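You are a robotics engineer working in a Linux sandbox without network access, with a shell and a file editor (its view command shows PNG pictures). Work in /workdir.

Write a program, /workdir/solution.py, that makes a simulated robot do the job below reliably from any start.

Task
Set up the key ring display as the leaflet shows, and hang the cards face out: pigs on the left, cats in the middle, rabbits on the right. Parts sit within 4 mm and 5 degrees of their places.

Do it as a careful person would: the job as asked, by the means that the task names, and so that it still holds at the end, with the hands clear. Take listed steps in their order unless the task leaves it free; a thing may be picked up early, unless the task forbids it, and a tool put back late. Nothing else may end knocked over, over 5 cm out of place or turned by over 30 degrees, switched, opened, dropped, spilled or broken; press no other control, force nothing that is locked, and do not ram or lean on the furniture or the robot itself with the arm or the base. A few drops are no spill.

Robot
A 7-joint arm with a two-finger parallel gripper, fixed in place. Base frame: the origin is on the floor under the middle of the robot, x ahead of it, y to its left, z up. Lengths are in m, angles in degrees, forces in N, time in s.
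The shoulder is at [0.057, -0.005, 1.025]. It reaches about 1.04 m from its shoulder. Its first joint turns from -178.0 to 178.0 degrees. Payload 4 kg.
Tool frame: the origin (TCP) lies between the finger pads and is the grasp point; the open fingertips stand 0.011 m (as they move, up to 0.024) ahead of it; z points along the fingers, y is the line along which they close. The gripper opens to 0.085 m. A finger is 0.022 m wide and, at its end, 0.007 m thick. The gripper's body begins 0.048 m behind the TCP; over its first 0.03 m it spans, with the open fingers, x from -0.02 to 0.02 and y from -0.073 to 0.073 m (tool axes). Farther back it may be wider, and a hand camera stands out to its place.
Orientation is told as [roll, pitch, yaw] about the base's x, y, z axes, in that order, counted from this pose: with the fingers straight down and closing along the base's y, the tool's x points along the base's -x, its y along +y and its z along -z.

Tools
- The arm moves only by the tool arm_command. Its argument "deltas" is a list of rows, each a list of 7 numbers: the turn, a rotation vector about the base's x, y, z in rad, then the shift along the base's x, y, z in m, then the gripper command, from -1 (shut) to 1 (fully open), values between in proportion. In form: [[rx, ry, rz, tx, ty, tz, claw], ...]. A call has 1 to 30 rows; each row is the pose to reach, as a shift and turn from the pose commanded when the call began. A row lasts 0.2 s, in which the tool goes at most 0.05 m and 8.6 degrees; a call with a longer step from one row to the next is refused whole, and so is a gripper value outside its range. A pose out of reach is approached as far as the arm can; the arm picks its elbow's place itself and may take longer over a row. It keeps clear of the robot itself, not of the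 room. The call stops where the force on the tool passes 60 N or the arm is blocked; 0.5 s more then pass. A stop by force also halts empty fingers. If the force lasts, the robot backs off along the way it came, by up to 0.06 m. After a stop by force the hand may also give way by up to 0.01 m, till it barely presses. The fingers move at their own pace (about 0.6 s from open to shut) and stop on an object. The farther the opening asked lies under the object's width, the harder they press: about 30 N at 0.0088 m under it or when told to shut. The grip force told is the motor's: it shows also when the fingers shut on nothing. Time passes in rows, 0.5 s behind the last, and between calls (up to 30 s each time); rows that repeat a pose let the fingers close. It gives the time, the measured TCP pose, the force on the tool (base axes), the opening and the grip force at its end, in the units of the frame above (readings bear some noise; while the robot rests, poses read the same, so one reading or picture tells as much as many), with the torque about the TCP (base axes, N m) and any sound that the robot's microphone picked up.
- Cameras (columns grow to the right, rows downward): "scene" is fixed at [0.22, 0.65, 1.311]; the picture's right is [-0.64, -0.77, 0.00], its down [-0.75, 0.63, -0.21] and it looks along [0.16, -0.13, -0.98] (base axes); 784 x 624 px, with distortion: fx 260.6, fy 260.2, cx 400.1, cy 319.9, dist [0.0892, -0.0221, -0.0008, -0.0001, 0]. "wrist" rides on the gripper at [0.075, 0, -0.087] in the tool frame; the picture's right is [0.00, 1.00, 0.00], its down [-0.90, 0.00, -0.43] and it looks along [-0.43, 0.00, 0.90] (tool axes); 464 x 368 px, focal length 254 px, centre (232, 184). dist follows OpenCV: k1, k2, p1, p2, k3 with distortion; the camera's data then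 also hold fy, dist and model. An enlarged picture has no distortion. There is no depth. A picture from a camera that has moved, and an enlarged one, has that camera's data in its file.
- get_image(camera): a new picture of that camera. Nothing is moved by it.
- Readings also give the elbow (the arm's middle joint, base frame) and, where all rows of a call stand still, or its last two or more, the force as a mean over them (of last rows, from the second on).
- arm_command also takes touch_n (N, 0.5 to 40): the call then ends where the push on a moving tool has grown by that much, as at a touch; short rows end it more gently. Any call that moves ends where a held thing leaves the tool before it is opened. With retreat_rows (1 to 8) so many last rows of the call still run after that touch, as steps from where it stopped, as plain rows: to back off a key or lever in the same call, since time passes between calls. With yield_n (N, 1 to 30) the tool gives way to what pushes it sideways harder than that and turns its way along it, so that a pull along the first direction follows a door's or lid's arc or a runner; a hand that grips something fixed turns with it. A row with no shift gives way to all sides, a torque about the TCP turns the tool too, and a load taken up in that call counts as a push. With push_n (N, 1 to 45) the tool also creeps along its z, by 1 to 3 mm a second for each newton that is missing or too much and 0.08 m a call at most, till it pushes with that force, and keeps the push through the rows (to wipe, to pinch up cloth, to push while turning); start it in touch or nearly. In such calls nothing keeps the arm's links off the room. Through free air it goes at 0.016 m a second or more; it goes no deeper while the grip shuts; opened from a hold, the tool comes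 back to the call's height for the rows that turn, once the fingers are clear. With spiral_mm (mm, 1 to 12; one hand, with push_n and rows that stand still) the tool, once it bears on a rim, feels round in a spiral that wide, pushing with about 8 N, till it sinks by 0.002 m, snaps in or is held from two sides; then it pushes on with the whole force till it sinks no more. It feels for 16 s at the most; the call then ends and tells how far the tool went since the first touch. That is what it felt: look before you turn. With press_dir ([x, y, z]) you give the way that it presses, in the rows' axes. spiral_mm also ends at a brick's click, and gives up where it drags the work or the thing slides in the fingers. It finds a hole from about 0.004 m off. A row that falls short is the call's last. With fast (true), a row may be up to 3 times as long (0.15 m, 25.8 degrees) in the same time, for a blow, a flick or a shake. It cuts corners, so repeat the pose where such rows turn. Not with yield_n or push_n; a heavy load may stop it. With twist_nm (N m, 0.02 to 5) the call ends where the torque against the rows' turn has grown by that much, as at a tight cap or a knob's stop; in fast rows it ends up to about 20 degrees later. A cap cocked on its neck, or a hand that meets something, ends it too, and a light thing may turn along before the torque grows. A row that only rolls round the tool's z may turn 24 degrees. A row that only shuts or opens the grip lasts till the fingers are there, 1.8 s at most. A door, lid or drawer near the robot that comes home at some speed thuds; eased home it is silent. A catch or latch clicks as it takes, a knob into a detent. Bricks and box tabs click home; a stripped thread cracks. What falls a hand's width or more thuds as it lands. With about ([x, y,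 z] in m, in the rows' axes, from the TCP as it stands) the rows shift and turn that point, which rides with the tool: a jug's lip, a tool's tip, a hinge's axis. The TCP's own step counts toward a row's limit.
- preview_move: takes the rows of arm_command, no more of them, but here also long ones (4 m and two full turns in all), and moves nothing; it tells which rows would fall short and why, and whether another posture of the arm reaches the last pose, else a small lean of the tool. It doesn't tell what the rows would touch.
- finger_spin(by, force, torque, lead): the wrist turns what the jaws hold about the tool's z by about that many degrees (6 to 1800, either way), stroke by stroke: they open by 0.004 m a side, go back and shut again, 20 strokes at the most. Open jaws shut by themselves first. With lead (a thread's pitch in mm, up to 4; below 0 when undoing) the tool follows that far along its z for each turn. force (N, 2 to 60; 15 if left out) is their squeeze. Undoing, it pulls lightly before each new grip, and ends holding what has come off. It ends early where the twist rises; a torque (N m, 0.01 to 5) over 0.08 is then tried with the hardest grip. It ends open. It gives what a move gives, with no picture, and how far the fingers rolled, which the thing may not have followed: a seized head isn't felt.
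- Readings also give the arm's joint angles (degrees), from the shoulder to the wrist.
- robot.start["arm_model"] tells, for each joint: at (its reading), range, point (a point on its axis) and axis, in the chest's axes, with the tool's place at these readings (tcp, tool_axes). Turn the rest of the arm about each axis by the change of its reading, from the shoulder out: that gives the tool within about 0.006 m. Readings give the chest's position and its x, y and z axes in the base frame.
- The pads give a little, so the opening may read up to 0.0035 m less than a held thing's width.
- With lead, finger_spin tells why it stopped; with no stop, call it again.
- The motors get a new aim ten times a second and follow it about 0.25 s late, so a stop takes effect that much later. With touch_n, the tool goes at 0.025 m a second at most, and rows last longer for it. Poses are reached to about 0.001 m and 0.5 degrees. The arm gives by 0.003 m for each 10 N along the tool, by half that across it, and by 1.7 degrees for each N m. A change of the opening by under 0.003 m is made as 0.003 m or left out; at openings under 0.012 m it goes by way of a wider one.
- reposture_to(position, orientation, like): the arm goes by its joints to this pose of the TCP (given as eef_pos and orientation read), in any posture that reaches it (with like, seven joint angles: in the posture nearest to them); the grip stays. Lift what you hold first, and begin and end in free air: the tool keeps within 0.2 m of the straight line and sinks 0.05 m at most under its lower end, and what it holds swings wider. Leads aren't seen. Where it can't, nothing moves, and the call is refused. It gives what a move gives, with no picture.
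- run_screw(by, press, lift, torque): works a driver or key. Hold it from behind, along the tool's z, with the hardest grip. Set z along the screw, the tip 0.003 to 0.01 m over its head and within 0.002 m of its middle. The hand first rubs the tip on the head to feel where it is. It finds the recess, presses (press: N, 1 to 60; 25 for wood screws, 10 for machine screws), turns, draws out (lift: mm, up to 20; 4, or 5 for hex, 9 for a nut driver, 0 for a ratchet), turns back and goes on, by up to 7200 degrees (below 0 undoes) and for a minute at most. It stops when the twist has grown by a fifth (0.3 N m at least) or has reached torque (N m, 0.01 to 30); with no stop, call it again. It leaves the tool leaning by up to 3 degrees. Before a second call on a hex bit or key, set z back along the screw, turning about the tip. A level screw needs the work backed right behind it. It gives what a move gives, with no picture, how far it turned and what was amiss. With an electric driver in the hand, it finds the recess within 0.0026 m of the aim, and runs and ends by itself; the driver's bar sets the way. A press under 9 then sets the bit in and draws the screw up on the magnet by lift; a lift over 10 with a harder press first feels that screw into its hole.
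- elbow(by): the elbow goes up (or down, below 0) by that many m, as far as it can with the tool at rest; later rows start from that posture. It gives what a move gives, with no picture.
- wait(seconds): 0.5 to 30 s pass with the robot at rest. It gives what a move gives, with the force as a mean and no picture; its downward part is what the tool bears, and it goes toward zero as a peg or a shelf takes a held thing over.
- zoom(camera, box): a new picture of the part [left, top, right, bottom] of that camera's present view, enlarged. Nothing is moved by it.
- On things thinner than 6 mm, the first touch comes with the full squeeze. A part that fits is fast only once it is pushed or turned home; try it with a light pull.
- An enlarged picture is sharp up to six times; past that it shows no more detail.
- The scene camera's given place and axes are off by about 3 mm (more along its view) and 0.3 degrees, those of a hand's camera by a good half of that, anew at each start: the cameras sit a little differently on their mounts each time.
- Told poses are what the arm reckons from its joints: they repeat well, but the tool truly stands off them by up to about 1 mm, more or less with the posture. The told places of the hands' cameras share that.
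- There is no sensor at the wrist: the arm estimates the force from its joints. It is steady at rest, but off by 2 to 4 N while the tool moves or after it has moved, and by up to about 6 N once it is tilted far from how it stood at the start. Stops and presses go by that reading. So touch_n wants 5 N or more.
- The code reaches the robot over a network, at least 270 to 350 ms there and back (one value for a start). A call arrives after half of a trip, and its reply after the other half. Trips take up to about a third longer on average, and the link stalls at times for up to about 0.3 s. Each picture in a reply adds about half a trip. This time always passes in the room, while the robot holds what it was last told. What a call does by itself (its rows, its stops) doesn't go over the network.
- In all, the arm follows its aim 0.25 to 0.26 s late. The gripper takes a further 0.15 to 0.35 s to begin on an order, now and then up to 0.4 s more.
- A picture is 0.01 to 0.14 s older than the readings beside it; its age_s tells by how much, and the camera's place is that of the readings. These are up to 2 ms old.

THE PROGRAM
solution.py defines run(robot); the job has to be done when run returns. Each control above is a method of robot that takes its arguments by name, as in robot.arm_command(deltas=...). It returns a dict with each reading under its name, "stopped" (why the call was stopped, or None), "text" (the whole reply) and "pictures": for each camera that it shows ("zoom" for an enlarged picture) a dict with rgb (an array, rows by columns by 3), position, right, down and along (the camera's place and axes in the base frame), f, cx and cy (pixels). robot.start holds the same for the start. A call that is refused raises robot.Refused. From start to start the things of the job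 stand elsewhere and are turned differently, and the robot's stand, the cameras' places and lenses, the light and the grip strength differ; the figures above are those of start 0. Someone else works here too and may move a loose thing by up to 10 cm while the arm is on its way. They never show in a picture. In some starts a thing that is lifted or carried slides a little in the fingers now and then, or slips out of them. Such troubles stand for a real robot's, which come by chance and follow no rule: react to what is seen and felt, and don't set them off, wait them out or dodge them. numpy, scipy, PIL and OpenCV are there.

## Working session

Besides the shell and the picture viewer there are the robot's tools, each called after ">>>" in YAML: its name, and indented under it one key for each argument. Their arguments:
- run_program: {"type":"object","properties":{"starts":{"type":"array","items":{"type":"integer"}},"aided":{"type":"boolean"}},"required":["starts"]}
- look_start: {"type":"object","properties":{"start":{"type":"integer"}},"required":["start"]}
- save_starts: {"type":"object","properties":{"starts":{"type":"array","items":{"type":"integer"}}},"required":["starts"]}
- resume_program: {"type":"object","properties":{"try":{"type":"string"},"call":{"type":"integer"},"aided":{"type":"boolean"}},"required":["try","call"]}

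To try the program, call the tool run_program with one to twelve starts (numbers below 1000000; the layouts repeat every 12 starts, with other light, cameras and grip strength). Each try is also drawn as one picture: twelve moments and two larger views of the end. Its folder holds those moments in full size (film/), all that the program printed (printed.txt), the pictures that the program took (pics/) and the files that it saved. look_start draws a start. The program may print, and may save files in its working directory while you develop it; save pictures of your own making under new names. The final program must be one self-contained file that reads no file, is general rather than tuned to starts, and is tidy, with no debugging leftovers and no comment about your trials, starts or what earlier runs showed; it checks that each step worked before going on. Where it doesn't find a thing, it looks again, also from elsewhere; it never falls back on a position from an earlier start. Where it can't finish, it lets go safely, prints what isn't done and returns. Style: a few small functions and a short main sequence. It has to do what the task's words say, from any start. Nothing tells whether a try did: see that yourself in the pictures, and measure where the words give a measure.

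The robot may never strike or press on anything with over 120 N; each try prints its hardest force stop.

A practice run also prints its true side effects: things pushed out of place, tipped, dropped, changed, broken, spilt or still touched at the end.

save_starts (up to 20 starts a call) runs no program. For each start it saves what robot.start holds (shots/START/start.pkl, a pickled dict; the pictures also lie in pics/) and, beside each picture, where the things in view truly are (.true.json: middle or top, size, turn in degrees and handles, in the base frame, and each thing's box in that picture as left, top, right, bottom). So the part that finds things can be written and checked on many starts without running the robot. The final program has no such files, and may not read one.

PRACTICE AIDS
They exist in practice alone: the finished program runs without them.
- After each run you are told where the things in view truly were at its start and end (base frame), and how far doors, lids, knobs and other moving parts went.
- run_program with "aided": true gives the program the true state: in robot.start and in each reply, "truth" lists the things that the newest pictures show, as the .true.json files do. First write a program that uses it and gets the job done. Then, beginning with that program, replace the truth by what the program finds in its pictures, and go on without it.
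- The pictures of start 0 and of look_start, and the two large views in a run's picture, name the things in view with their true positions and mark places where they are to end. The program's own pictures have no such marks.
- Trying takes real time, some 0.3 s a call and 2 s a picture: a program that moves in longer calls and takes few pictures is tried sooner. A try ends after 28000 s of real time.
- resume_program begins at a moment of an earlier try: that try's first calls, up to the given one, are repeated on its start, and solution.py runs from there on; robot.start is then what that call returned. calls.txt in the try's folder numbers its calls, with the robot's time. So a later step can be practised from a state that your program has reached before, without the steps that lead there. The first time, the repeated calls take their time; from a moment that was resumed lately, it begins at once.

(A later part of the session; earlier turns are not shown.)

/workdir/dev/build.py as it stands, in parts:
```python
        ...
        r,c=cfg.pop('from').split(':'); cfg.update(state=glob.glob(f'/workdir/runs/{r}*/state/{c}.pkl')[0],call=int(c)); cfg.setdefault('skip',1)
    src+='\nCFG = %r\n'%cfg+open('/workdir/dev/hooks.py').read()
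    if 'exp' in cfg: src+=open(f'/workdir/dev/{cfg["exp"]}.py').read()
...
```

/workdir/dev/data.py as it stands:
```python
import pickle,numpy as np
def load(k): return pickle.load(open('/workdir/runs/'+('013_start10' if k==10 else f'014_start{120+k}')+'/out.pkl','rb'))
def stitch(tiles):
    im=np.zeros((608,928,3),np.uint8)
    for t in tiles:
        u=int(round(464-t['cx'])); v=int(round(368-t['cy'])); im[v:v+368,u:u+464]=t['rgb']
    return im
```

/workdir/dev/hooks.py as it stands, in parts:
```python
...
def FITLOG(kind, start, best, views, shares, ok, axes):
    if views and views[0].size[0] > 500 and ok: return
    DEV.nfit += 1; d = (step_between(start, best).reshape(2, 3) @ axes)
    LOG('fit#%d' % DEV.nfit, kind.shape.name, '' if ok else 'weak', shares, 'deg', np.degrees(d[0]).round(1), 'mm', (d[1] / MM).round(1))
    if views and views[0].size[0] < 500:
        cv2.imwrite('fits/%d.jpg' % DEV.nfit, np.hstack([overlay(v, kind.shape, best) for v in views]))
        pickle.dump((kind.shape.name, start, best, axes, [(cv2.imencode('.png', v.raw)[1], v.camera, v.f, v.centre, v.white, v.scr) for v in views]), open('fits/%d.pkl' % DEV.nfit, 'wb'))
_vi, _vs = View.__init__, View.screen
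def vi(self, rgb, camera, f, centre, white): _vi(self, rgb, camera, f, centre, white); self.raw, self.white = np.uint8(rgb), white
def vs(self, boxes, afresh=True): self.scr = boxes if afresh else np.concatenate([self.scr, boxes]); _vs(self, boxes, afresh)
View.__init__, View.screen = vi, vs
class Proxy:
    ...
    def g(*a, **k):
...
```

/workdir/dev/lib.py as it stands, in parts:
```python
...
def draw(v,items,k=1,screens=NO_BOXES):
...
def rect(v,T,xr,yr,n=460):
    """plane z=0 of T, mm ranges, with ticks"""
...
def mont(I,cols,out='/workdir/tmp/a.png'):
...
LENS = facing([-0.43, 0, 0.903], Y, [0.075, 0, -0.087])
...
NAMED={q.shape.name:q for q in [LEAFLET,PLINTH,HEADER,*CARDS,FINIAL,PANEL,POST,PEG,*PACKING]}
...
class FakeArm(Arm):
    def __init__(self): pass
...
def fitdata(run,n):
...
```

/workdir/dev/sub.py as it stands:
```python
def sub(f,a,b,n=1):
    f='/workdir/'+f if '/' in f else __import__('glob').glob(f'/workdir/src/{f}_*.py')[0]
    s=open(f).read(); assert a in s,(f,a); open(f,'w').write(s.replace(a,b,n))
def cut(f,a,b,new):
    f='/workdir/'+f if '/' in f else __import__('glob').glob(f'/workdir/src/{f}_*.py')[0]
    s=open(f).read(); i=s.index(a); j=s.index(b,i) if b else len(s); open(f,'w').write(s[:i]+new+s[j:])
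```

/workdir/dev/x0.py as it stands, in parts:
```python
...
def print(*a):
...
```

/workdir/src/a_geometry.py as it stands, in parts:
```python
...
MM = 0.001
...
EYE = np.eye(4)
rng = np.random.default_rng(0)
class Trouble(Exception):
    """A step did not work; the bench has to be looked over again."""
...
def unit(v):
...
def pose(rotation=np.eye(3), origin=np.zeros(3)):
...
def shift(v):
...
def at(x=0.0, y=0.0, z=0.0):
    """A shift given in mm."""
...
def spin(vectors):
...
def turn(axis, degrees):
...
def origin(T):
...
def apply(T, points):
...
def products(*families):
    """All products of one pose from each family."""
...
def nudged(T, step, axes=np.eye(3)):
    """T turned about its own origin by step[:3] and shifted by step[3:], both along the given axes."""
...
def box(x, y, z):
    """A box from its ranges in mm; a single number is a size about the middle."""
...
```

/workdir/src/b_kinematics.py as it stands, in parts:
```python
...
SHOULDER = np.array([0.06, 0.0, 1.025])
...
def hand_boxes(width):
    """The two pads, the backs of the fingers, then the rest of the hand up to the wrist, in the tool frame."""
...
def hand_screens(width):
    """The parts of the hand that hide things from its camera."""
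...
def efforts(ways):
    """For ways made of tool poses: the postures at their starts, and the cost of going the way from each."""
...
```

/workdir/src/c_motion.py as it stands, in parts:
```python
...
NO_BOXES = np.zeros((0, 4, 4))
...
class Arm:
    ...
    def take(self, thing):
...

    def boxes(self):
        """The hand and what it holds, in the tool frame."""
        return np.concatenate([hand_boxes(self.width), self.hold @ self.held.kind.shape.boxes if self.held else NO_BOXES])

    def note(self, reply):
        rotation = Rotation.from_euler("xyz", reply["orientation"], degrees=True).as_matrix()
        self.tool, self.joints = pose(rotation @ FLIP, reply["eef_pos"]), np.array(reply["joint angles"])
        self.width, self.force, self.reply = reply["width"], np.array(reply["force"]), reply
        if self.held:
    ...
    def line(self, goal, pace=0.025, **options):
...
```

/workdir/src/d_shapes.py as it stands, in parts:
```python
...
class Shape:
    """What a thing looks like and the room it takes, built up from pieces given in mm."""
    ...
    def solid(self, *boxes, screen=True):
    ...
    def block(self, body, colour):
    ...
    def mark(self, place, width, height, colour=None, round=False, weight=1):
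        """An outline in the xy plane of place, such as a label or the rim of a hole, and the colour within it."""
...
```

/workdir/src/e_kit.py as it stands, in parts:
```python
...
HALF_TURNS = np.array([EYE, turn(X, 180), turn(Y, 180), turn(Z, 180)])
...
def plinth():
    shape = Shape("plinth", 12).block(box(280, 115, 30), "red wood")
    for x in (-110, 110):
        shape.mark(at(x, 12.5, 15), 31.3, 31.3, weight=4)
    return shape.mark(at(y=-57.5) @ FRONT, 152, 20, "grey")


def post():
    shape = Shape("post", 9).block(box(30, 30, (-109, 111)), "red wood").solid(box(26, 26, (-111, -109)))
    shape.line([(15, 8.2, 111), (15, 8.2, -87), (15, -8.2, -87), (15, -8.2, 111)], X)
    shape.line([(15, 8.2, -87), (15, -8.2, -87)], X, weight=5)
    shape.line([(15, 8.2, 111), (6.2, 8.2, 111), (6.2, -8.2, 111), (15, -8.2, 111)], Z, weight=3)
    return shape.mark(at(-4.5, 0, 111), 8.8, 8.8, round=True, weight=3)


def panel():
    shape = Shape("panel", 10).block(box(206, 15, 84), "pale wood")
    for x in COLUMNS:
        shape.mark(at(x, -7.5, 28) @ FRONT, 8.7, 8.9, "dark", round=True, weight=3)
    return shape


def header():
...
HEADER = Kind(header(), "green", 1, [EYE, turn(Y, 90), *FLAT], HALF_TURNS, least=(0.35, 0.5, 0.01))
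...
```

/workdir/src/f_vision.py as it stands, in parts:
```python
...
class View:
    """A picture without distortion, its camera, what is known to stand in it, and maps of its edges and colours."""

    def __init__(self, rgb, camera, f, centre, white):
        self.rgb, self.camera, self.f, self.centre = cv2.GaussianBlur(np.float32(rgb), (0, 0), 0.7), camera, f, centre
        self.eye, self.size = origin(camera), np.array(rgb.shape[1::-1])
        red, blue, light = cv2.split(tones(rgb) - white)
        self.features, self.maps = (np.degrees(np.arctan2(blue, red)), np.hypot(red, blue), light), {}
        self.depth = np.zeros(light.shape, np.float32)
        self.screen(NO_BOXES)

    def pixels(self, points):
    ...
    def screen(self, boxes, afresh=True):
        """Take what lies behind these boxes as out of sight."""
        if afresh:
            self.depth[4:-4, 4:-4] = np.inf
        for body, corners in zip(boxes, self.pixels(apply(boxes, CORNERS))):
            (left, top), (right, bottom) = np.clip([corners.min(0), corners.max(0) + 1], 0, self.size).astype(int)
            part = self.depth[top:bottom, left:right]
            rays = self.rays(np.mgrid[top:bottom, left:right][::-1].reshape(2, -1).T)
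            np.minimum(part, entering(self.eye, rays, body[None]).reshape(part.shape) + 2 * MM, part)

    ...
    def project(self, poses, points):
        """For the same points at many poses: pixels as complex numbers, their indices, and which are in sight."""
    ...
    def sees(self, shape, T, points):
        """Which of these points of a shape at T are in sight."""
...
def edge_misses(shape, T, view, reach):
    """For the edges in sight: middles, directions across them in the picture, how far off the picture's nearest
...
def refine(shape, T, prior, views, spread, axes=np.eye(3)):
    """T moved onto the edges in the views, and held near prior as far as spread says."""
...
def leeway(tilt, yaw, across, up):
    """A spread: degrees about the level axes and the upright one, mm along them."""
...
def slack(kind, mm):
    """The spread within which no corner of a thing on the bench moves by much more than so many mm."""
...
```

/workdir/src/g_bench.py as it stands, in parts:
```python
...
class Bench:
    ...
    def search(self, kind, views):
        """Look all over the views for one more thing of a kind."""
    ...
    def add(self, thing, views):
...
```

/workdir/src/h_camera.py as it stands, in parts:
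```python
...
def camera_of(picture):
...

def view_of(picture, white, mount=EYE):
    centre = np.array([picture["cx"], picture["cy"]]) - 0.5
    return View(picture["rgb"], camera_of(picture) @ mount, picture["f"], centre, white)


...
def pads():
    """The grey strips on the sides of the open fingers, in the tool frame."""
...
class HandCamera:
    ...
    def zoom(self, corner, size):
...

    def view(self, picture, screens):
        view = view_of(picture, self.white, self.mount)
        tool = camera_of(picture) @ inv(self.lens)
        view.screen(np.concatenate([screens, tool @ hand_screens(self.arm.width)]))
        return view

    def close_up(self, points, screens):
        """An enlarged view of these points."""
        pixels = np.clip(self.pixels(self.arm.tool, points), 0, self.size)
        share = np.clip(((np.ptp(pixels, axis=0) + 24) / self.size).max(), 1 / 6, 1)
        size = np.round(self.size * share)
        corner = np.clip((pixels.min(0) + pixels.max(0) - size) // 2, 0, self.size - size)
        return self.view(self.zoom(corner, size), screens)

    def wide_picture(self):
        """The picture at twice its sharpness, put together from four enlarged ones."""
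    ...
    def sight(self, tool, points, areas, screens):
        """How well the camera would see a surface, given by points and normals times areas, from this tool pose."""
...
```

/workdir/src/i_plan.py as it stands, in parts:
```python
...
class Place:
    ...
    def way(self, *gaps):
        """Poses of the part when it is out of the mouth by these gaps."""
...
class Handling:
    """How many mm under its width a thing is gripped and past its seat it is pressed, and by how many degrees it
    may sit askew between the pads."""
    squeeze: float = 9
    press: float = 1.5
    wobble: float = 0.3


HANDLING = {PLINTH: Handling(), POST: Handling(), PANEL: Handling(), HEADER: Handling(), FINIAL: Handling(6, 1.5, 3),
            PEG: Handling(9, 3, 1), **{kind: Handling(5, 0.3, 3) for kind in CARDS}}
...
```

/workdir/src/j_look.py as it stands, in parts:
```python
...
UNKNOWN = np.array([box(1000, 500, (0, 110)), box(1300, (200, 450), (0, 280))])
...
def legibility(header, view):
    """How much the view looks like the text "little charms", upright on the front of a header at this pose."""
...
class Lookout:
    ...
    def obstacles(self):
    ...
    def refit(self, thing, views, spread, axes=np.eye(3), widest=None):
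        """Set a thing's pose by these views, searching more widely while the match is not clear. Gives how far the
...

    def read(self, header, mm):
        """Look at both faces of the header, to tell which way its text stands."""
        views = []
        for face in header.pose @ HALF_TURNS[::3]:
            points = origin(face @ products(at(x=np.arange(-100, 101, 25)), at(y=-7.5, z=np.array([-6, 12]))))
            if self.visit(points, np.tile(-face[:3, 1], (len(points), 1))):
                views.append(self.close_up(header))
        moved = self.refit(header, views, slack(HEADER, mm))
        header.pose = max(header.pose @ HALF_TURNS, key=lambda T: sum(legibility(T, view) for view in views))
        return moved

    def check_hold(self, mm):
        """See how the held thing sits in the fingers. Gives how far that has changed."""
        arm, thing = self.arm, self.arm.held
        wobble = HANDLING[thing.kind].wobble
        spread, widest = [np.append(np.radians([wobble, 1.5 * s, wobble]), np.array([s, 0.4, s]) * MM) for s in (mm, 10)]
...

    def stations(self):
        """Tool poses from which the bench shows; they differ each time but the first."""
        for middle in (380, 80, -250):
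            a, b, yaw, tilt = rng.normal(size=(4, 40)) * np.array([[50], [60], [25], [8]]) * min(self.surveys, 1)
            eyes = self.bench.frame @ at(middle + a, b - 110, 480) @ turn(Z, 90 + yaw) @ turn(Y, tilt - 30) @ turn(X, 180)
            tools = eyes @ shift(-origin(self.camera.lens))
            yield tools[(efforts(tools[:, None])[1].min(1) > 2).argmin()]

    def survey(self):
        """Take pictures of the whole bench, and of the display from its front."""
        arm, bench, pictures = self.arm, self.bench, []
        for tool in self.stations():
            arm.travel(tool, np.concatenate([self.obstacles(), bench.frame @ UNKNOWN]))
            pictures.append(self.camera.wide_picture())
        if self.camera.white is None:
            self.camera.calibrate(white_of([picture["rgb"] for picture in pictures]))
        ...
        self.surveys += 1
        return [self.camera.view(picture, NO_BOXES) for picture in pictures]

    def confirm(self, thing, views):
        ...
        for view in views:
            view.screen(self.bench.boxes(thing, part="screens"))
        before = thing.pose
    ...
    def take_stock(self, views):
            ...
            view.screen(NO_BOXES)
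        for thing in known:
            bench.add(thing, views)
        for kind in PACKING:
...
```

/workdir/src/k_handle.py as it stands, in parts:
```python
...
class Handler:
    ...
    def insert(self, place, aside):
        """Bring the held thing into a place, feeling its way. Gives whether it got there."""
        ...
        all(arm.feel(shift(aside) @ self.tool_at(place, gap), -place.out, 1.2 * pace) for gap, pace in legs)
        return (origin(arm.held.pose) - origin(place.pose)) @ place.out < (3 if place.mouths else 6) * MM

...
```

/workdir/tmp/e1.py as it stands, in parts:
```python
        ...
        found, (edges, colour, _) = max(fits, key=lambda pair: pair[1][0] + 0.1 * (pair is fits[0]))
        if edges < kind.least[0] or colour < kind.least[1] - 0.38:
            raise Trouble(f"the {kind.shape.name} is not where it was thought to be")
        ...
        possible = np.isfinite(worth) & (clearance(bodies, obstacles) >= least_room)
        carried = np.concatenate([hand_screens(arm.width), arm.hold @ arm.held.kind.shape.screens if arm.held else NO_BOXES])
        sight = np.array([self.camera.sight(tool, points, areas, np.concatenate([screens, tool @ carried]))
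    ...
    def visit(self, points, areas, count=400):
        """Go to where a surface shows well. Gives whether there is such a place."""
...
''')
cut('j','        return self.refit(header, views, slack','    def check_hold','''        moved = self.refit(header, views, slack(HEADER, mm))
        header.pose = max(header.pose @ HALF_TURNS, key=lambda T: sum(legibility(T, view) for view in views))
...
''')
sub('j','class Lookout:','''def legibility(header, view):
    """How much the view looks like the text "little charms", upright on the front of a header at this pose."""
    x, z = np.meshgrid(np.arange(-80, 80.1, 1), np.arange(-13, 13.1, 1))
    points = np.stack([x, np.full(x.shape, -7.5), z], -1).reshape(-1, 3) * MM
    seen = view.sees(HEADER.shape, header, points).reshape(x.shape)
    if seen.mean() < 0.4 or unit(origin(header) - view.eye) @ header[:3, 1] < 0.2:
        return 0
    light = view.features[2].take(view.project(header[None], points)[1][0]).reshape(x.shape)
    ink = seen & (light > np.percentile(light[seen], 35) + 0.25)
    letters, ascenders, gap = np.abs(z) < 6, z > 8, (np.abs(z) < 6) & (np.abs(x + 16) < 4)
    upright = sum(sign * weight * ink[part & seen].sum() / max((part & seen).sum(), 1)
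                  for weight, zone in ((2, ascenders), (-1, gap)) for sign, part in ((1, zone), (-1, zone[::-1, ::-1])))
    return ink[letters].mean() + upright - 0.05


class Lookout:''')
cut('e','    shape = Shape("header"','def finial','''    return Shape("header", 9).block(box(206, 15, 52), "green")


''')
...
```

>>> run_program:
  starts: [5,14,21]

```text
start 5: the program ran to its end; ended at 211 s after 79 calls; force stops 0; side effects: none; picture: runs/026_start5/film.png
truly, at the start (base frame, m): display plinth middle [0.286, 0.607, 0.764], turned -52.0 degrees; grooved post middle [-0.094, 0.618, 0.764], turned 43.0 degrees; grooved post middle [-0.048, 0.665, 0.764], turned 43.0 degrees; peg panel middle [0.081, 0.804, 0.797], turned -44.0 degrees; dark wooden peg middle [0.308, 0.316, 0.78], turned -44.0 degrees; pig key ring card middle [0.528, 0.421, 0.756], turned 28.0 degrees; dark wooden peg middle [0.348, 0.278, 0.78], turned -44.0 degrees; cat key ring card middle [0.549, 0.351, 0.761], turned -44.0 degrees; dark wooden peg middle [0.387, 0.24, 0.78], turned -44.0 degrees; rabbit key ring card middle [0.427, 0.428, 0.792], turned -44.0 degrees; peg panel middle [0.043, 0.765, 0.797], turned -44.0 degrees; dark wooden peg middle [0.27, 0.277, 0.78], turned -44.0 degrees; pig key ring card middle [0.596, 0.229, 0.744], turned 73.0 degrees; dark wooden peg middle [0.31, 0.239, 0.78], turned -44.0 degrees; cat key ring card middle [0.378, 0.378, 0.792], turned -44.0 degrees; dark wooden peg middle [0.35, 0.201, 0.78], turned -44.0 degrees
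truly, at the end (base frame, m): display plinth middle [0.286, 0.607, 0.764], turned -52.0 degrees; grooved post middle [-0.094, 0.618, 0.764], turned 43.0 degrees; grooved post middle [-0.048, 0.665, 0.764], turned 43.0 degrees; peg panel middle [0.081, 0.804, 0.797], turned -44.0 degrees; dark wooden peg middle [0.308, 0.316, 0.78], turned -44.0 degrees; pig key ring card middle [0.528, 0.421, 0.756], turned 28.0 degrees; dark wooden peg middle [0.348, 0.278, 0.78], turned -44.0 degrees; cat key ring card middle [0.549, 0.351, 0.761], turned -44.0 degrees; dark wooden peg middle [0.387, 0.24, 0.78], turned -44.0 degrees; rabbit key ring card middle [0.427, 0.428, 0.792], turned -44.0 degrees; peg panel middle [0.043, 0.765, 0.797], turned -44.0 degrees; dark wooden peg middle [0.27, 0.277, 0.78], turned -44.0 degrees; pig key ring card middle [0.596, 0.229, 0.744], turned 73.0 degrees; dark wooden peg middle [0.31, 0.239, 0.78], turned -44.0 degrees; cat key ring card middle [0.378, 0.378, 0.792], turned -44.0 degrees; dark wooden peg middle [0.35, 0.201, 0.78], turned -44.0 degrees
calls 79 real 126 troubles 0

start 14: the program ran to its end; ended at 204 s after 77 calls; force stops 0; side effects: none; picture: runs/026_start14/film.png
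truly, at the start (base frame, m): display plinth middle [0.329, 0.518, 0.764], turned -45.0 degrees; grooved post middle [-0.006, 0.593, 0.764], turned 37.0 degrees; grooved post middle [0.04, 0.639, 0.764], turned 37.0 degrees; peg panel middle [0.171, 0.777, 0.797], turned -45.0 degrees; dark wooden peg middle [0.392, 0.286, 0.78], turned -45.0 degrees; pig key ring card middle [0.569, 0.34, 0.792], turned -45.0 degrees; dark wooden peg middle [0.431, 0.247, 0.78], turned -45.0 degrees; cat key ring card middle [0.702, 0.295, 0.756], turned -131.0 degrees; dark wooden peg middle [0.47, 0.208, 0.78], turned -45.0 degrees; rabbit key ring card middle [0.512, 0.397, 0.792], turned -45.0 degrees; peg panel middle [0.132, 0.738, 0.797], turned -45.0 degrees; dark wooden peg middle [0.354, 0.248, 0.78], turned -45.0 degrees; pig key ring card middle [0.594, 0.196, 0.786], turned 118.0 degrees; dark wooden peg middle [0.393, 0.209, 0.78], turned -45.0 degrees; cat key ring card middle [0.463, 0.347, 0.792], turned -45.0 degrees; dark wooden peg middle [0.432, 0.17, 0.78], turned -45.0 degrees
truly, at the end (base frame, m): display plinth middle [0.329, 0.518, 0.764], turned -45.0 degrees; grooved post middle [-0.006, 0.593, 0.764], turned 37.0 degrees; grooved post middle [0.04, 0.639, 0.764], turned 37.0 degrees; peg panel middle [0.171, 0.777, 0.797], turned -45.0 degrees; pig key ring card middle [0.569, 0.34, 0.792], turned -45.0 degrees; cat key ring card middle [0.702, 0.295, 0.756], turned -131.0 degrees; peg panel middle [0.132, 0.738, 0.797], turned -45.0 degrees; pig key ring card middle [0.594, 0.196, 0.786], turned 118.0 degrees; rabbit key ring card middle [0.535, 0.258, 0.761], turned 131.0 degrees; green header sign middle [0.093, 0.698, 0.781], turned -45.0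 degrees; white clay finial middle [0.614, 0.125, 0.757], turned -26.0 degrees; panel rack middle [0.132, 0.738, 0.759], turned -45.0 degrees; display ware board middle [0.289, 0.477, 0.744], turned -45.0 degrees
calls 77 real 123 troubles 0

start 21: the program ran to its end; ended at 193 s after 72 calls; force stops 0; side effects: none; picture: runs/026_start21/film.png
truly, at the start (base frame, m): display plinth middle [0.262, 0.524, 0.764], turned -161.0 degrees; grooved post middle [-0.046, 0.659, 0.764], turned -48.0 degrees; grooved post middle [0.001, 0.705, 0.764], turned -48.0 degrees; peg panel middle [0.133, 0.841, 0.797], turned -45.0 degrees; dark wooden peg middle [0.349, 0.348, 0.78], turned -45.0 degrees; pig key ring card middle [0.618, 0.462, 0.744], turned 114.0 degrees; dark wooden peg middle [0.388, 0.309, 0.78], turned -45.0 degrees; cat key ring card middle [0.583, 0.344, 0.792], turned -45.0 degrees; dark wooden peg middle [0.426, 0.27, 0.78], turned -45.0 degrees; rabbit key ring card middle [0.476, 0.54, 0.756], turned 62.0 degrees; peg panel middle [0.094, 0.803, 0.797], turned -45.0 degrees; dark wooden peg middle [0.311, 0.31, 0.78], turned -45.0 degrees; pig key ring card middle [0.533, 0.295, 0.792], turned -45.0 degrees; dark wooden peg middle [0.349, 0.271, 0.78], turned -45.0 degrees; cat key ring card middle [0.421, 0.409, 0.792], turned -45.0 degrees; dark wooden peg middle [0.388, 0.232, 0.78], turned -45.0 degrees
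truly, at the end (base frame, m): grooved post middle [-0.046, 0.659, 0.764], turned -48.0 degrees; grooved post middle [0.001, 0.705, 0.764], turned -48.0 degrees; peg panel middle [0.133, 0.841, 0.797], turned -45.0 degrees; dark wooden peg middle [0.349, 0.348, 0.78], turned -45.0 degrees; dark wooden peg middle [0.388, 0.309, 0.78], turned -45.0 degrees; peg panel middle [0.094, 0.803, 0.797], turned -45.0 degrees; dark wooden peg middle [0.311, 0.31, 0.78], turned -45.0 degrees; green header sign middle [0.055, 0.764, 0.781], turned -45.0 degrees; panel rack middle [0.094, 0.803, 0.759], turned -45.0 degrees; display ware board middle [0.248, 0.54, 0.744], turned -45.0 degrees
calls 72 real 118 troubles 0
```

```bash
cd /workdir && cat > tmp/bun.py <<'E'
exec(open('/workdir/dev/lib.py').read())
import copy
def loadcal(d):
    out,mount=pickle.load(open(d+'/cal.pkl','rb')); V=[]; P={}
    for i,name,T,png,C,f,c,w,scr in out:
        v=View(cv2.imdecode(png,1),C,f,c,w); v.raw=cv2.imdecode(png,1); v.screen(scr); v.C0,v.f0,v.i=C,f,i; V.append(v); P[i]=[NAMED[name],T]
    return V,P,mount
def setcam(v,g): v.camera=v.C0@pose(spin(g[:3]),g[3:6]); v.eye=origin(v.camera); v.f=v.f0*(1+g[6])
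def grown(shape,dims):
    # move outer edges: dims = growth of half sizes along xyz
    s=copy.copy(shape); e=shape.edges.copy(); B=shape.boxes[0]; c=origin(B); h=np.abs(B[:3,:3]).sum(1)
    rel=e[:,0]-c; e[:,0]+=np.sign(rel)*(np.abs(rel)>h-1e-5)*dims; s.edges=e; return s
def bundle(V,P,free,dimsfree=True):
    ids=list(P); n=7+9*len(ids); g=np.zeros(7); D={i:np.zeros(3) for i in ids}; T={i:P[i][1].copy() for i in ids}
    for reach in np.array([2,2,1.5,1.5,1,1,.7,.7,.5,.5,.5])*MM:
        R=[];M=[]
        for v in V:
            setcam(v,g); k=7+9*ids.index(v.i); s=grown(P[v.i][0].shape,D[v.i])
            m,across,off,share,strength,length=edge_misses(s,T[v.i],v,reach)
            if not len(m): continue
            p0=v.pixels(m); J=np.zeros((len(m),n))
            for j in range(7):
                setcam(v,g+np.eye(7)[j]*1e-5); J[:,j]=((v.pixels(m)-p0)*across).sum(1)/1e-5
            setcam(v,g); moved=apply(nudged(T[v.i],np.eye(6)*1e-5)@inv(T[v.i]),m); J[:,k:k+6]=((v.pixels(moved)-p0)*across).sum(2).T/1e-5
            B=s.boxes[0]; rel=apply(inv(T[v.i]),m)-origin(B); sg=np.sign(rel)*(np.abs(rel)>np.abs(B[:3,:3]).sum(1)+D[v.i]-2e-5)
            for j in range(3): J[:,k+6+j]=((v.pixels(m+sg[:,j:j+1]*T[v.i][:3,j]*1e-5)-p0)*across).sum(1)/1e-5
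            w=np.sqrt(strength*np.minimum(length/30,1)/(1+(share/0.4)**2))/0.7; R.append(J*w[:,None]); M.append(off*w)
        sig=np.concatenate([np.where(free,[.01]*3+[.01]*3+[.02],1e-7)]+[[.05]*3+[.02]*3+[.002 if dimsfree else 1e-7]*3]*len(ids))
        cur=np.concatenate([g]+[np.append(np.zeros(6),D[i]) for i in ids])
        A=np.concatenate(R+[np.diag(1/sig)]); d=np.linalg.lstsq(A,np.concatenate(M+[-cur/sig]),rcond=None)[0]; g+=d[:7]
        for q,i in enumerate(ids): T[i]=nudged(T[i],d[7+9*q:13+9*q]); D[i]+=d[13+9*q:16+9*q]
    err=np.sqrt(np.diag(inv(A.T@A)))
    print('rot',np.degrees(g[:3]),'mm',g[3:6]/MM,'f%',round(g[6]*100,2),'rms',np.sqrt((np.concatenate(M)**2).mean()).round(3),'err',np.degrees(err[:3]),err[3:6]/MM)
    for i in ids: print('   ',P[i][0].shape.name,(origin(T[i])/MM).round(1),'half',D[i]/MM,'was',(origin(P[i][1])/MM).round(1))
    return g,T,D
if __name__=='__main__':
  for d in sorted(glob.glob('/workdir/runs/026*')):
    V,P,mount=loadcal(d); print(d,len(V),origin(mount)/MM)
    bundle(V,P,[1]*7); bundle(V,P,[1]*6+[0])
E
export OMP_NUM_THREADS=1 OPENBLAS_NUM_THREADS=1; python tmp/bun.py
```

```text
/workdir/runs/026_start14 25 [-0.72 -0.6   1.8 ]
rot [ 0.08 -0.21  0.18] mm [0.8  0.21 0.64] f% -0.16 rms 0.205 err [0.02 0.02 0.08] [0.09 0.09 0.26]
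    plinth [329.1 517.3 762.2] half [ 0.19 -0.23  0.6 ] was [329.  516.1 763.3]
    peg block [431.3 208.1 748.2] half [ 0.15  0.08 -0.12] was [432.  207.3 749.5]
    post [ 40.4 637.5 763.5] half [-0.22 -0.08  0.88] was [ 40.9 636.8 763. ]
    panel [170.4 776.3 796.7] half [-0.13 -0.02 -0.15] was [169.6 775.7 795.6]
rot [ 0.08 -0.21  0.16] mm [0.81 0.22 0.36] f% -0.0 rms 0.205 err [0.02 0.02 0.08] [0.09 0.09 0.15]
    plinth [329.1 517.3 762.2] half [ 0.16 -0.25  0.56] was [329.  516.1 763.3]
    peg block [431.3 208.1 748.2] half [ 0.1   0.06 -0.12] was [432.  207.3 749.5]
    post [ 40.4 637.5 763.5] half [-0.22 -0.09  0.87] was [ 40.9 636.8 763. ]
    panel [170.5 776.3 796.7] half [-0.12 -0.02 -0.14] was [169.6 775.7 795.6]
/workdir/runs/026_start21 25 [-1.13 -1.64  1.5 ]
rot [-0.07 -0.03 -0.02] mm [ 0.42 -0.57  0.02] f% 0.0 rms 0.188 err [0.02 0.03 0.08] [0.13 0.12 0.34]
    plinth [262.  523.9 762.9] half [ 0.06 -0.37  0.  ] was [261.8 524.5 763.8]
    peg block [387.9 271.3 748.5] half [ 0.06  0.02 -0.18] was [387.7 271.8 748.4]
    post [-44.7 658.7 763.5] half [-0.16 -0.12 -1.71] was [-45.  659.1 763.8]
    panel [132.7 841.9 796.7] half [ 0.04 -0.03 -0.38] was [133.3 842.  796.6]
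rot [-0.07 -0.03 -0.02] mm [ 0.42 -0.57  0.03] f% 0.0 rms 0.188 err [0.02 0.03 0.08] [0.13 0.12 0.17]
    plinth [262.  523.9 762.9] half [ 0.06 -0.37 -0.  ] was [261.8 524.5 763.8]
    peg block [387.9 271.3 748.5] half [ 0.07  0.02 -0.18] was [387.7 271.8 748.4]
    post [-44.7 658.7 763.5] half [-0.16 -0.12 -1.71] was [-45.  659.1 763.8]
    panel [132.7 841.9 796.7] half [ 0.04 -0.03 -0.38] was [133.3 842.  796.6]
/workdir/runs/026_start5 26 [-2.04  2.04 -2.27]
rot [ 0.09 -0.13 -0.17] mm [ 1.13  0.83 -1.58] f% 0.05 rms 0.25 err [0.03 0.03 0.13] [0.13 0.16 0.55]
    plinth [285.2 606.9 764. ] half [ 0.73  0.   -1.78] was [285.7 605.8 763. ]
    peg block [348.8 239.3 749.2] half [ 0.44  0.2  -0.19] was [348.8 238.8 749.7]
    post [-48.4 663.  763. ] half [-0.28 -0.02  1.22] was [-47.4 663.7 763.1]
    panel [ 41.3 765.1 795.2] half [ 0.74 -0.01  0.13] was [ 43.1 764.4 795.1]
rot [ 0.1  -0.13 -0.18] mm [ 1.13  0.86 -1.43] f% 0.0 rms 0.251 err [0.03 0.03 0.13] [0.13 0.16 0.34]
    plinth [285.6 606.4 764. ] half [ 1.28  0.   -1.71] was [285.7 605.8 763. ]
    peg block [348.8 239.3 749.2] half [ 0.43  0.2  -0.19] was [348.8 238.8 749.7]
    post [-48.4 663.  763. ] half [-0.29 -0.02  1.21] was [-47.4 663.7 763.1]
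    panel [ 41.3 765.2 795.2] half [ 0.74 -0.02  0.14] was [ 43.1 764.4 795.1]
```

```bash
cd /workdir && cat > tmp/t1.py <<'E'
exec(open('/workdir/dev/lib.py').read())
import re
I=[]
for d,g in (('026_start5',[.1,-.13,-.18,1.13,.86,-1.43]),('026_start14',[.08,-.21,.16,.81,.22,.36])):
    n=[re.search(r'fit#(\d+)',l).group(1) for l in open(f'runs/{d}/log.txt') if 'pads' in l][0]
    NAMED['pads']=pads(); k,start,best,axes,V=fitdata(d,n); print([l for l in open(f'runs/{d}/log.txt') if 'pads' in l])
    mount=shift(-origin(inv(start)@best)@LENS[:3,:3])
    for v in V:
        C=v.camera; im=draw(v,[(k.shape,best)],1)
        v.camera=C@mount@pose(spin(np.radians(g[:3])),np.array(g[3:])*MM); v.eye=origin(v.camera); im2=draw(v,[(k.shape,start)],1)
        I+=[im[:,100:364],im2[:,100:364]]
mont(I,4)
E
python tmp/t1.py
```

```text
['18 18s fit#1 pads [0.98 1 0.56] deg [0 0 0] mm [3 0.2 -2.1]\n']
['17 16s fit#1 pads [0.97 1 0.58] deg [0 0 0] mm [0 -1 1.7]\n']
```

View /workdir/tmp/a.png

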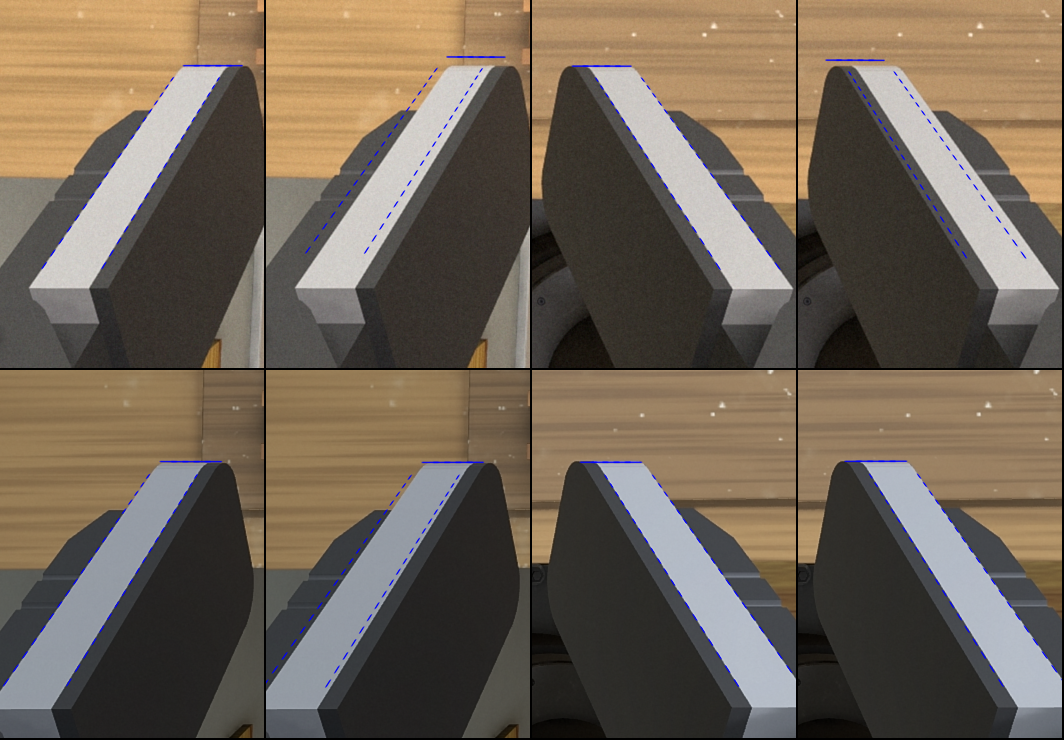

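```bash
cd /workdir && cat > tmp/t1.py <<'E'
exec(open('/workdir/tmp/bun.py').read().split("if __name__")[0])
for run,ns in (('025',[44,45,52,53,57,58,62,63]),):
  for n in ns:
    k,start,best,axes,V=fitdata(run,n); out=[]
    for ins in (0,-.1,-.2,-.3):
        s=grown(k.shape,np.array([ins,ins,0])*MM); T=refine(s,best,best,V,leeway(.5,1,3,3)); out.append(origin(T@at(z=111))/MM)
    print(n,np.round(out[0],1),np.round([o[2] for o in out],1),[round(norm(v.eye-origin(best@at(z=111))),2) for v in V])
k,start,best,axes,V=fitdata('025',45); T=best@at(z=111)
k2,_,best2,_,V2=fitdata('025',37)
mont([rect(V[1],T,(-18,18),(-18,18)),rect(V2[1],best2@at(110,12.5,15),(-20,20),(-20,20))],2)
E
python tmp/t1.py
```

```text
44 [192.4 654.  974.1] [974.1 974.2 974.8 975.3] [np.float64(0.24), np.float64(0.22)]
45 [349.2 497.9 974.2] [974.2 975.  975.9 976.8] [np.float64(0.29), np.float64(0.19)]
52 [192.1 653.6 974. ] [974.  974.6 975.7 975.8] [np.float64(0.27), np.float64(0.23)]
53 [348.8 497.6 973.1] [973.1 973.9 974.5 975. ] [np.float64(0.25), np.float64(0.25)]
57 [191.7 653.8 973.1] [973.1 974.1 974.9 974.9] [np.float64(0.27), np.float64(0.24)]
58 [349.4 498.2 971.8] [971.8 972.8 973.3 973.8] [np.float64(0.26), np.float64(0.31)]
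62 [191.6 653.5 973.9] [973.9 974.3 976.1 976.9] [np.float64(0.26), np.float64(0.22)]
63 [347.8 498.  972.3] [972.3 973.3 973.9 974.8] [np.float64(0.25), np.float64(0.2)]
```

View /workdir/tmp/a.png

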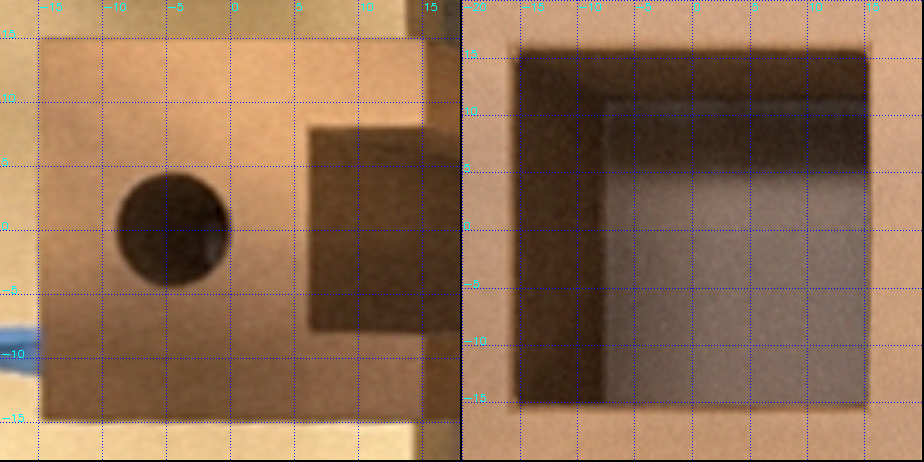

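```bash
cd /workdir && python - <<'E'
import sys; sys.path.insert(0,'dev')
from sub import *
cut('e','def post():','def panel','''def post():
    shape = Shape("post", 9).block(box(29.8, 29.8, (-109, 111)), "red wood").solid(box(26, 26, (-111, -109)))
    shape.line([(14.9, 7.9, 111), (14.9, 7.9, -87), (14.9, -7.9, -87), (14.9, -7.9, 111)], X)
    shape.line([(14.9, 7.9, -87), (14.9, -7.9, -87)], X, weight=5)
    shape.line([(14.9, 7.9, 111), (6.2, 7.9, 111), (6.2, -7.9, 111), (14.9, -7.9, 111)], Z, weight=3)
    return shape.mark(at(-4.5, 0, 111), 8.7, 8.7, round=True, weight=3)


''')
sub('e','31.3, 31.3','30.9, 30.9')
sub('e','box(280, 115, 30)','box(280, 114.6, 30)')
E
cat > tmp/t1.py <<'E'
exec(open('/workdir/tmp/bun.py').read().split("if __name__")[0])
for n in [44,45,52,53,57,58,62,63]:
    k,start,best,axes,V=fitdata('025',n); T=refine(k.shape,best,best,V,leeway(.5,1,3,3)); print(n,(origin(T@at(z=111))/MM).round(1))
for run in ('025','022','021'):
  for l in open(glob.glob(f'runs/{run}*/log.txt')[0]):
    if 'fit#' in l and 'plinth' in l:
        try: k,start,best,axes,V=fitdata(run,l.split('#')[1].split()[0])
        except Exception: continue
        T=refine(k.shape,best,best,V,leeway(.5,1,3,3)); print(run,len(V),(origin(best)/MM).round(1),(origin(T)/MM).round(1))
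E
python tmp/t1.py
```

```text
44 [192.4 654.2 973.8]
45 [348.6 498.6 976.1]
52 [192.1 653.5 974.9]
53 [348.6 497.8 974.5]
57 [191.9 653.5 974.4]
58 [349.2 498.2 973.1]
62 [191.9 653.4 974.9]
63 [347.9 498.3 973.6]
025 1 [284.7 606.2 761.3] [284.6 606.5 761.7]
025 1 [260.6 565.8 762.1] [260.6 565.8 762.3]
025 2 [259.8 567.3 761.8] [260.2 567.2 762.7]
025 2 [261.5 566.1 761.4] [261.6 565.9 762.1]
025 1 [261.4 566.9 761.6] [261.3 566.9 761.3]
022 2 [272.3 567.8 762.2] [272.4 567.8 762.8]
```

```bash
cd /workdir && python - <<'E'
import sys; sys.path.insert(0,'dev')
from sub import *
# permanent screens of the hand and its load
sub('f','''    def __init__(self, rgb, camera, f, centre, white):''','''    def __init__(self, rgb, camera, f, centre, white, hand=NO_BOXES):''')
sub('f','''        self.depth = np.zeros(light.shape, np.float32)
        self.screen(NO_BOXES)
''','''        self.depth = np.pad(np.full(self.size[::-1] - 8, np.inf, np.float32), 4)
        self.screen(hand, afresh=False)
        self.past_hand = self.depth.copy()
''')
sub('f','''            self.depth[4:-4, 4:-4] = np.inf
''','''            self.depth = self.past_hand.copy()
''')
sub('h','''def view_of(picture, white, mount=EYE):''','''def view_of(picture, white, mount=EYE, hand=NO_BOXES):''')
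sub('h','''centre, white)

''','''centre, white, hand)

''')
cut('h','    def view(self, picture, screens)','    def close_up','''    def view(self, picture, hand):
        """The view of a picture, with these boxes in the tool frame in the way."""
        return view_of(picture, self.white, self.mount, camera_of(picture) @ inv(self.lens) @ hand)

''')
sub('h','''        return self.view(self.zoom(corner, size), screens)
''','''        view = self.view(self.zoom(corner, size), hand_screens(self.arm.width))
        view.screen(screens)
        return view
''')
sub('c','''    def boxes(self):
        """The hand and what it holds, in the tool frame."""
        return np.concatenate([hand_boxes(self.width), self.hold @ self.held.kind.shape.boxes if self.held else NO_BOXES])
''','''    def boxes(self):
        """The hand and what it holds, in the tool frame."""
        return np.concatenate([hand_boxes(self.width), self.hold @ self.held.kind.shape.boxes if self.held else NO_BOXES])

    def screens(self):
        """What of the hand and its load hides things from its camera, in the tool frame."""
        return np.concatenate([hand_screens(self.width), self.hold @ self.held.kind.shape.screens if self.held else NO_BOXES])
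''')
cut('j','        carried = np.concatenate([hand_screens','        order','''        sight = np.array([self.camera.sight(tool, points, areas, np.concatenate([screens, tool @ arm.screens()]))
                          for tool in tools[possible]])
''')
cut('j','def legibility','class Lookout','''def legibility(header, view):
    """How much the view looks like the text "little charms", upright on the front of a header at this pose."""
    x, z = np.meshgrid(np.arange(-80, 80.1, 1), np.arange(-20, 20.1, 1))
    points = np.stack([x, np.full(x.shape, -7.5), z], -1).reshape(-1, 3) * MM
    seen = view.sees(HEADER.shape, header, points).reshape(x.shape)
    letters, ascenders, gap = np.abs(z) < 6, np.abs(z - 10.5) < 2, (np.abs(z) < 6) & (np.abs(x + 16) < 4)
    if seen[letters].mean() < 0.4 or unit(origin(header) - view.eye) @ header[:3, 1] < 0.25:
        return 0
    light = view.features[2].take(view.project(header[None], points)[1][0]).reshape(x.shape)
    ink = seen & (light > np.percentile(light[seen], 35) + 0.25)

    def inked(zone):
        return ink[zone].sum() / max(seen[zone].sum(), 1)

    upright = 2 * (inked(ascenders) - inked(ascenders[::-1, ::-1])) - inked(gap) + inked(gap[::-1, ::-1])
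    return inked(letters) + upright - 3 * max(inked(z > 15), inked(z < -15)) - 0.05


''')
cut('j','    def read(self','    def check_hold','''    def read(self, header, mm):
        """Look at the faces of the header till its text shows, to tell which way it stands."""
        views, moved = [], 0
        for face in sorted(header.pose @ HALF_TURNS[::3], key=lambda T: T[:3, 1] @ (SHOULDER - origin(T))):
            points = origin(face @ products(at(x=np.arange(-100, 101, 25)), at(y=-7.5, z=np.array([-6, 12]))))
            if self.visit(points, np.tile(-face[:3, 1], (len(points), 1))):
                views.append(self.close_up(header))
                moved += self.refit(header, views, slack(HEADER, mm))
                scores = [sum(legibility(T, view) for view in views) for T in header.pose @ HALF_TURNS]
                header.pose = header.pose @ HALF_TURNS[np.argmax(scores)]
                if max(scores) > 0.3:
                    break
        return moved

''')
cut('j','    def stations','        if self.camera.white is None','''    def stations(self, middle):
        """Tool poses from which a part of the bench shows, ever farther from the plainest."""
        spread = np.linspace(0.5 * min(self.surveys, 1), 1.5, 40)
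        a, b, up, yaw, tilt = rng.normal(size=(5, 40)) * np.array([[40], [50], [15], [25], [8]]) * spread
        eyes = self.bench.frame @ at(middle + a, b - 110, 480 + up) @ turn(Z, 90 + yaw) @ turn(Y, tilt - 30) @ turn(X, 180)
        tools = eyes @ shift(-origin(self.camera.lens))
        return tools[efforts(tools[:, None])[1].min(1) < 2]

    def survey(self):
        """Take pictures of the whole bench, and of the display from its front."""
        arm, bench, pictures = self.arm, self.bench, []
        for middle in (380, 80, -250):
            if any(arm.reach(tool, np.concatenate([self.obstacles(), bench.frame @ UNKNOWN])) for tool in self.stations(middle)[:8]):
                pictures.append(self.camera.wide_picture())
        if not pictures:
            raise Trouble("the arm found no way to look at the bench")
''')
sub('j','self.camera.view(picture, NO_BOXES) for','self.camera.view(picture, arm.screens()) for')
sub('j','''            view.screen(self.bench.boxes(thing, part="screens"))''','''            view.screen(self.bench.boxes(thing, self.arm.held, part="screens"))''')
sub('j','''        for thing in known:
            bench.add(thing, views)''','''        for thing in known:
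            bench.add(thing, [] if thing is self.arm.held else views)''')
sub('j','if edges < kind.least[0] or colour','if edges < min(kind.least[0], 0.42) or colour')
sub('k','''< (3 if place.mouths else 6) * MM''','''< min(0.45 * place.depth or 1, 5 * MM)''')
sub('i','press: float = 1.5','press: float = 3')
sub('i','Handling(6, 1.5, 3)','Handling(6, 2.5, 3)')
sub('dev/hooks.py','def vi(self, rgb, camera, f, centre, white): _vi(self, rgb, camera, f, centre, white); self.raw, self.white = np.uint8(rgb), white',
 'def vi(self, rgb, camera, f, centre, white, hand=NO_BOXES): self.scr = NO_BOXES; self.hand = hand; _vi(self, rgb, camera, f, centre, white, hand); self.raw, self.white = np.uint8(rgb), white')
sub('dev/hooks.py','self.scr = boxes if afresh','self.scr = np.concatenate([self.hand, boxes]) if afresh')
sub('dev/hooks.py','if views and views[0].size[0] > 500 and ok: return','if views and views[0].size[0] > 500: return')
E
cat > tmp/t1.py <<'E'
exec(open('/workdir/dev/lib.py').read())
k,start,best,axes,V=fitdata('022',25)
for v in V: print([round(legibility(T,v),2) for T in best@HALF_TURNS])
E
python tmp/t1.py; python dev/build.py troubles=1 from=025:197 limit=2400
```

```text
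[0, np.float64(0.01), 0, np.float64(0.7)]
[np.float64(-0.05), 0, np.float64(-0.05), 0]
```

>>> resume_program:
  try: "025_start5"
  call: 197

```text
start 5: the program ran to its end; ended at 762 s after 203 calls; force stops 0; side effects: none; picture: runs/027_start5/film.png
truly, at the start (base frame, m): display plinth middle [0.286, 0.607, 0.764], turned -52.0 degrees; grooved post middle [-0.094, 0.618, 0.764], turned 43.0 degrees; grooved post middle [-0.048, 0.665, 0.764], turned 43.0 degrees; peg panel middle [0.081, 0.804, 0.797], turned -44.0 degrees; dark wooden peg middle [0.308, 0.316, 0.78], turned -44.0 degrees; pig key ring card middle [0.528, 0.421, 0.756], turned 28.0 degrees; dark wooden peg middle [0.348, 0.278, 0.78], turned -44.0 degrees; cat key ring card middle [0.549, 0.351, 0.761], turned -44.0 degrees; dark wooden peg middle [0.387, 0.24, 0.78], turned -44.0 degrees; rabbit key ring card middle [0.427, 0.428, 0.792], turned -44.0 degrees; peg panel middle [0.043, 0.765, 0.797], turned -44.0 degrees; dark wooden peg middle [0.27, 0.277, 0.78], turned -44.0 degrees; pig key ring card middle [0.596, 0.229, 0.744], turned 73.0 degrees; dark wooden peg middle [0.31, 0.239, 0.78], turned -44.0 degrees; cat key ring card middle [0.378, 0.378, 0.792], turned -44.0 degrees; dark wooden peg middle [0.35, 0.201, 0.78], turned -44.0 degrees
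truly, at the end (base frame, m): display plinth middle [0.264, 0.569, 0.764], turned -46.0 degrees; grooved post middle [0.349, 0.499, 0.866], turned 134.0 degrees; grooved post middle [0.196, 0.657, 0.866], turned -46.0 degrees; peg panel middle [0.272, 0.579, 0.905], turned -46.0 degrees; dark wooden peg middle [0.307, 0.316, 0.78], turned -44.0 degrees; pig key ring card middle [0.528, 0.421, 0.756], turned 28.0 degrees; dark wooden peg middle [0.227, 0.598, 0.783], turned 46.0 degrees; cat key ring card middle [0.549, 0.351, 0.761], turned -44.0 degrees; dark wooden peg middle [0.387, 0.239, 0.78], turned -44.0 degrees; rabbit key ring card middle [0.427, 0.428, 0.792], turned -44.0 degrees; peg panel middle [0.272, 0.579, 0.821], turned -46.0 degrees; dark wooden peg middle [0.27, 0.277, 0.78], turned -44.0 degrees; pig key ring card middle [0.596, 0.229, 0.744], turned 73.0 degrees; dark wooden peg middle [0.31, 0.239, 0.78], turned -44.0 degrees; cat key ring card middle [0.378, 0.378, 0.792], turned -44.0 degrees; dark wooden peg middle [0.349, 0.201, 0.78], turned -44.0 degrees
Trouble: the peg does not sit right
Trouble: the peg does not sit right
halt troubles
calls 400 real 278 troubles 2
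```

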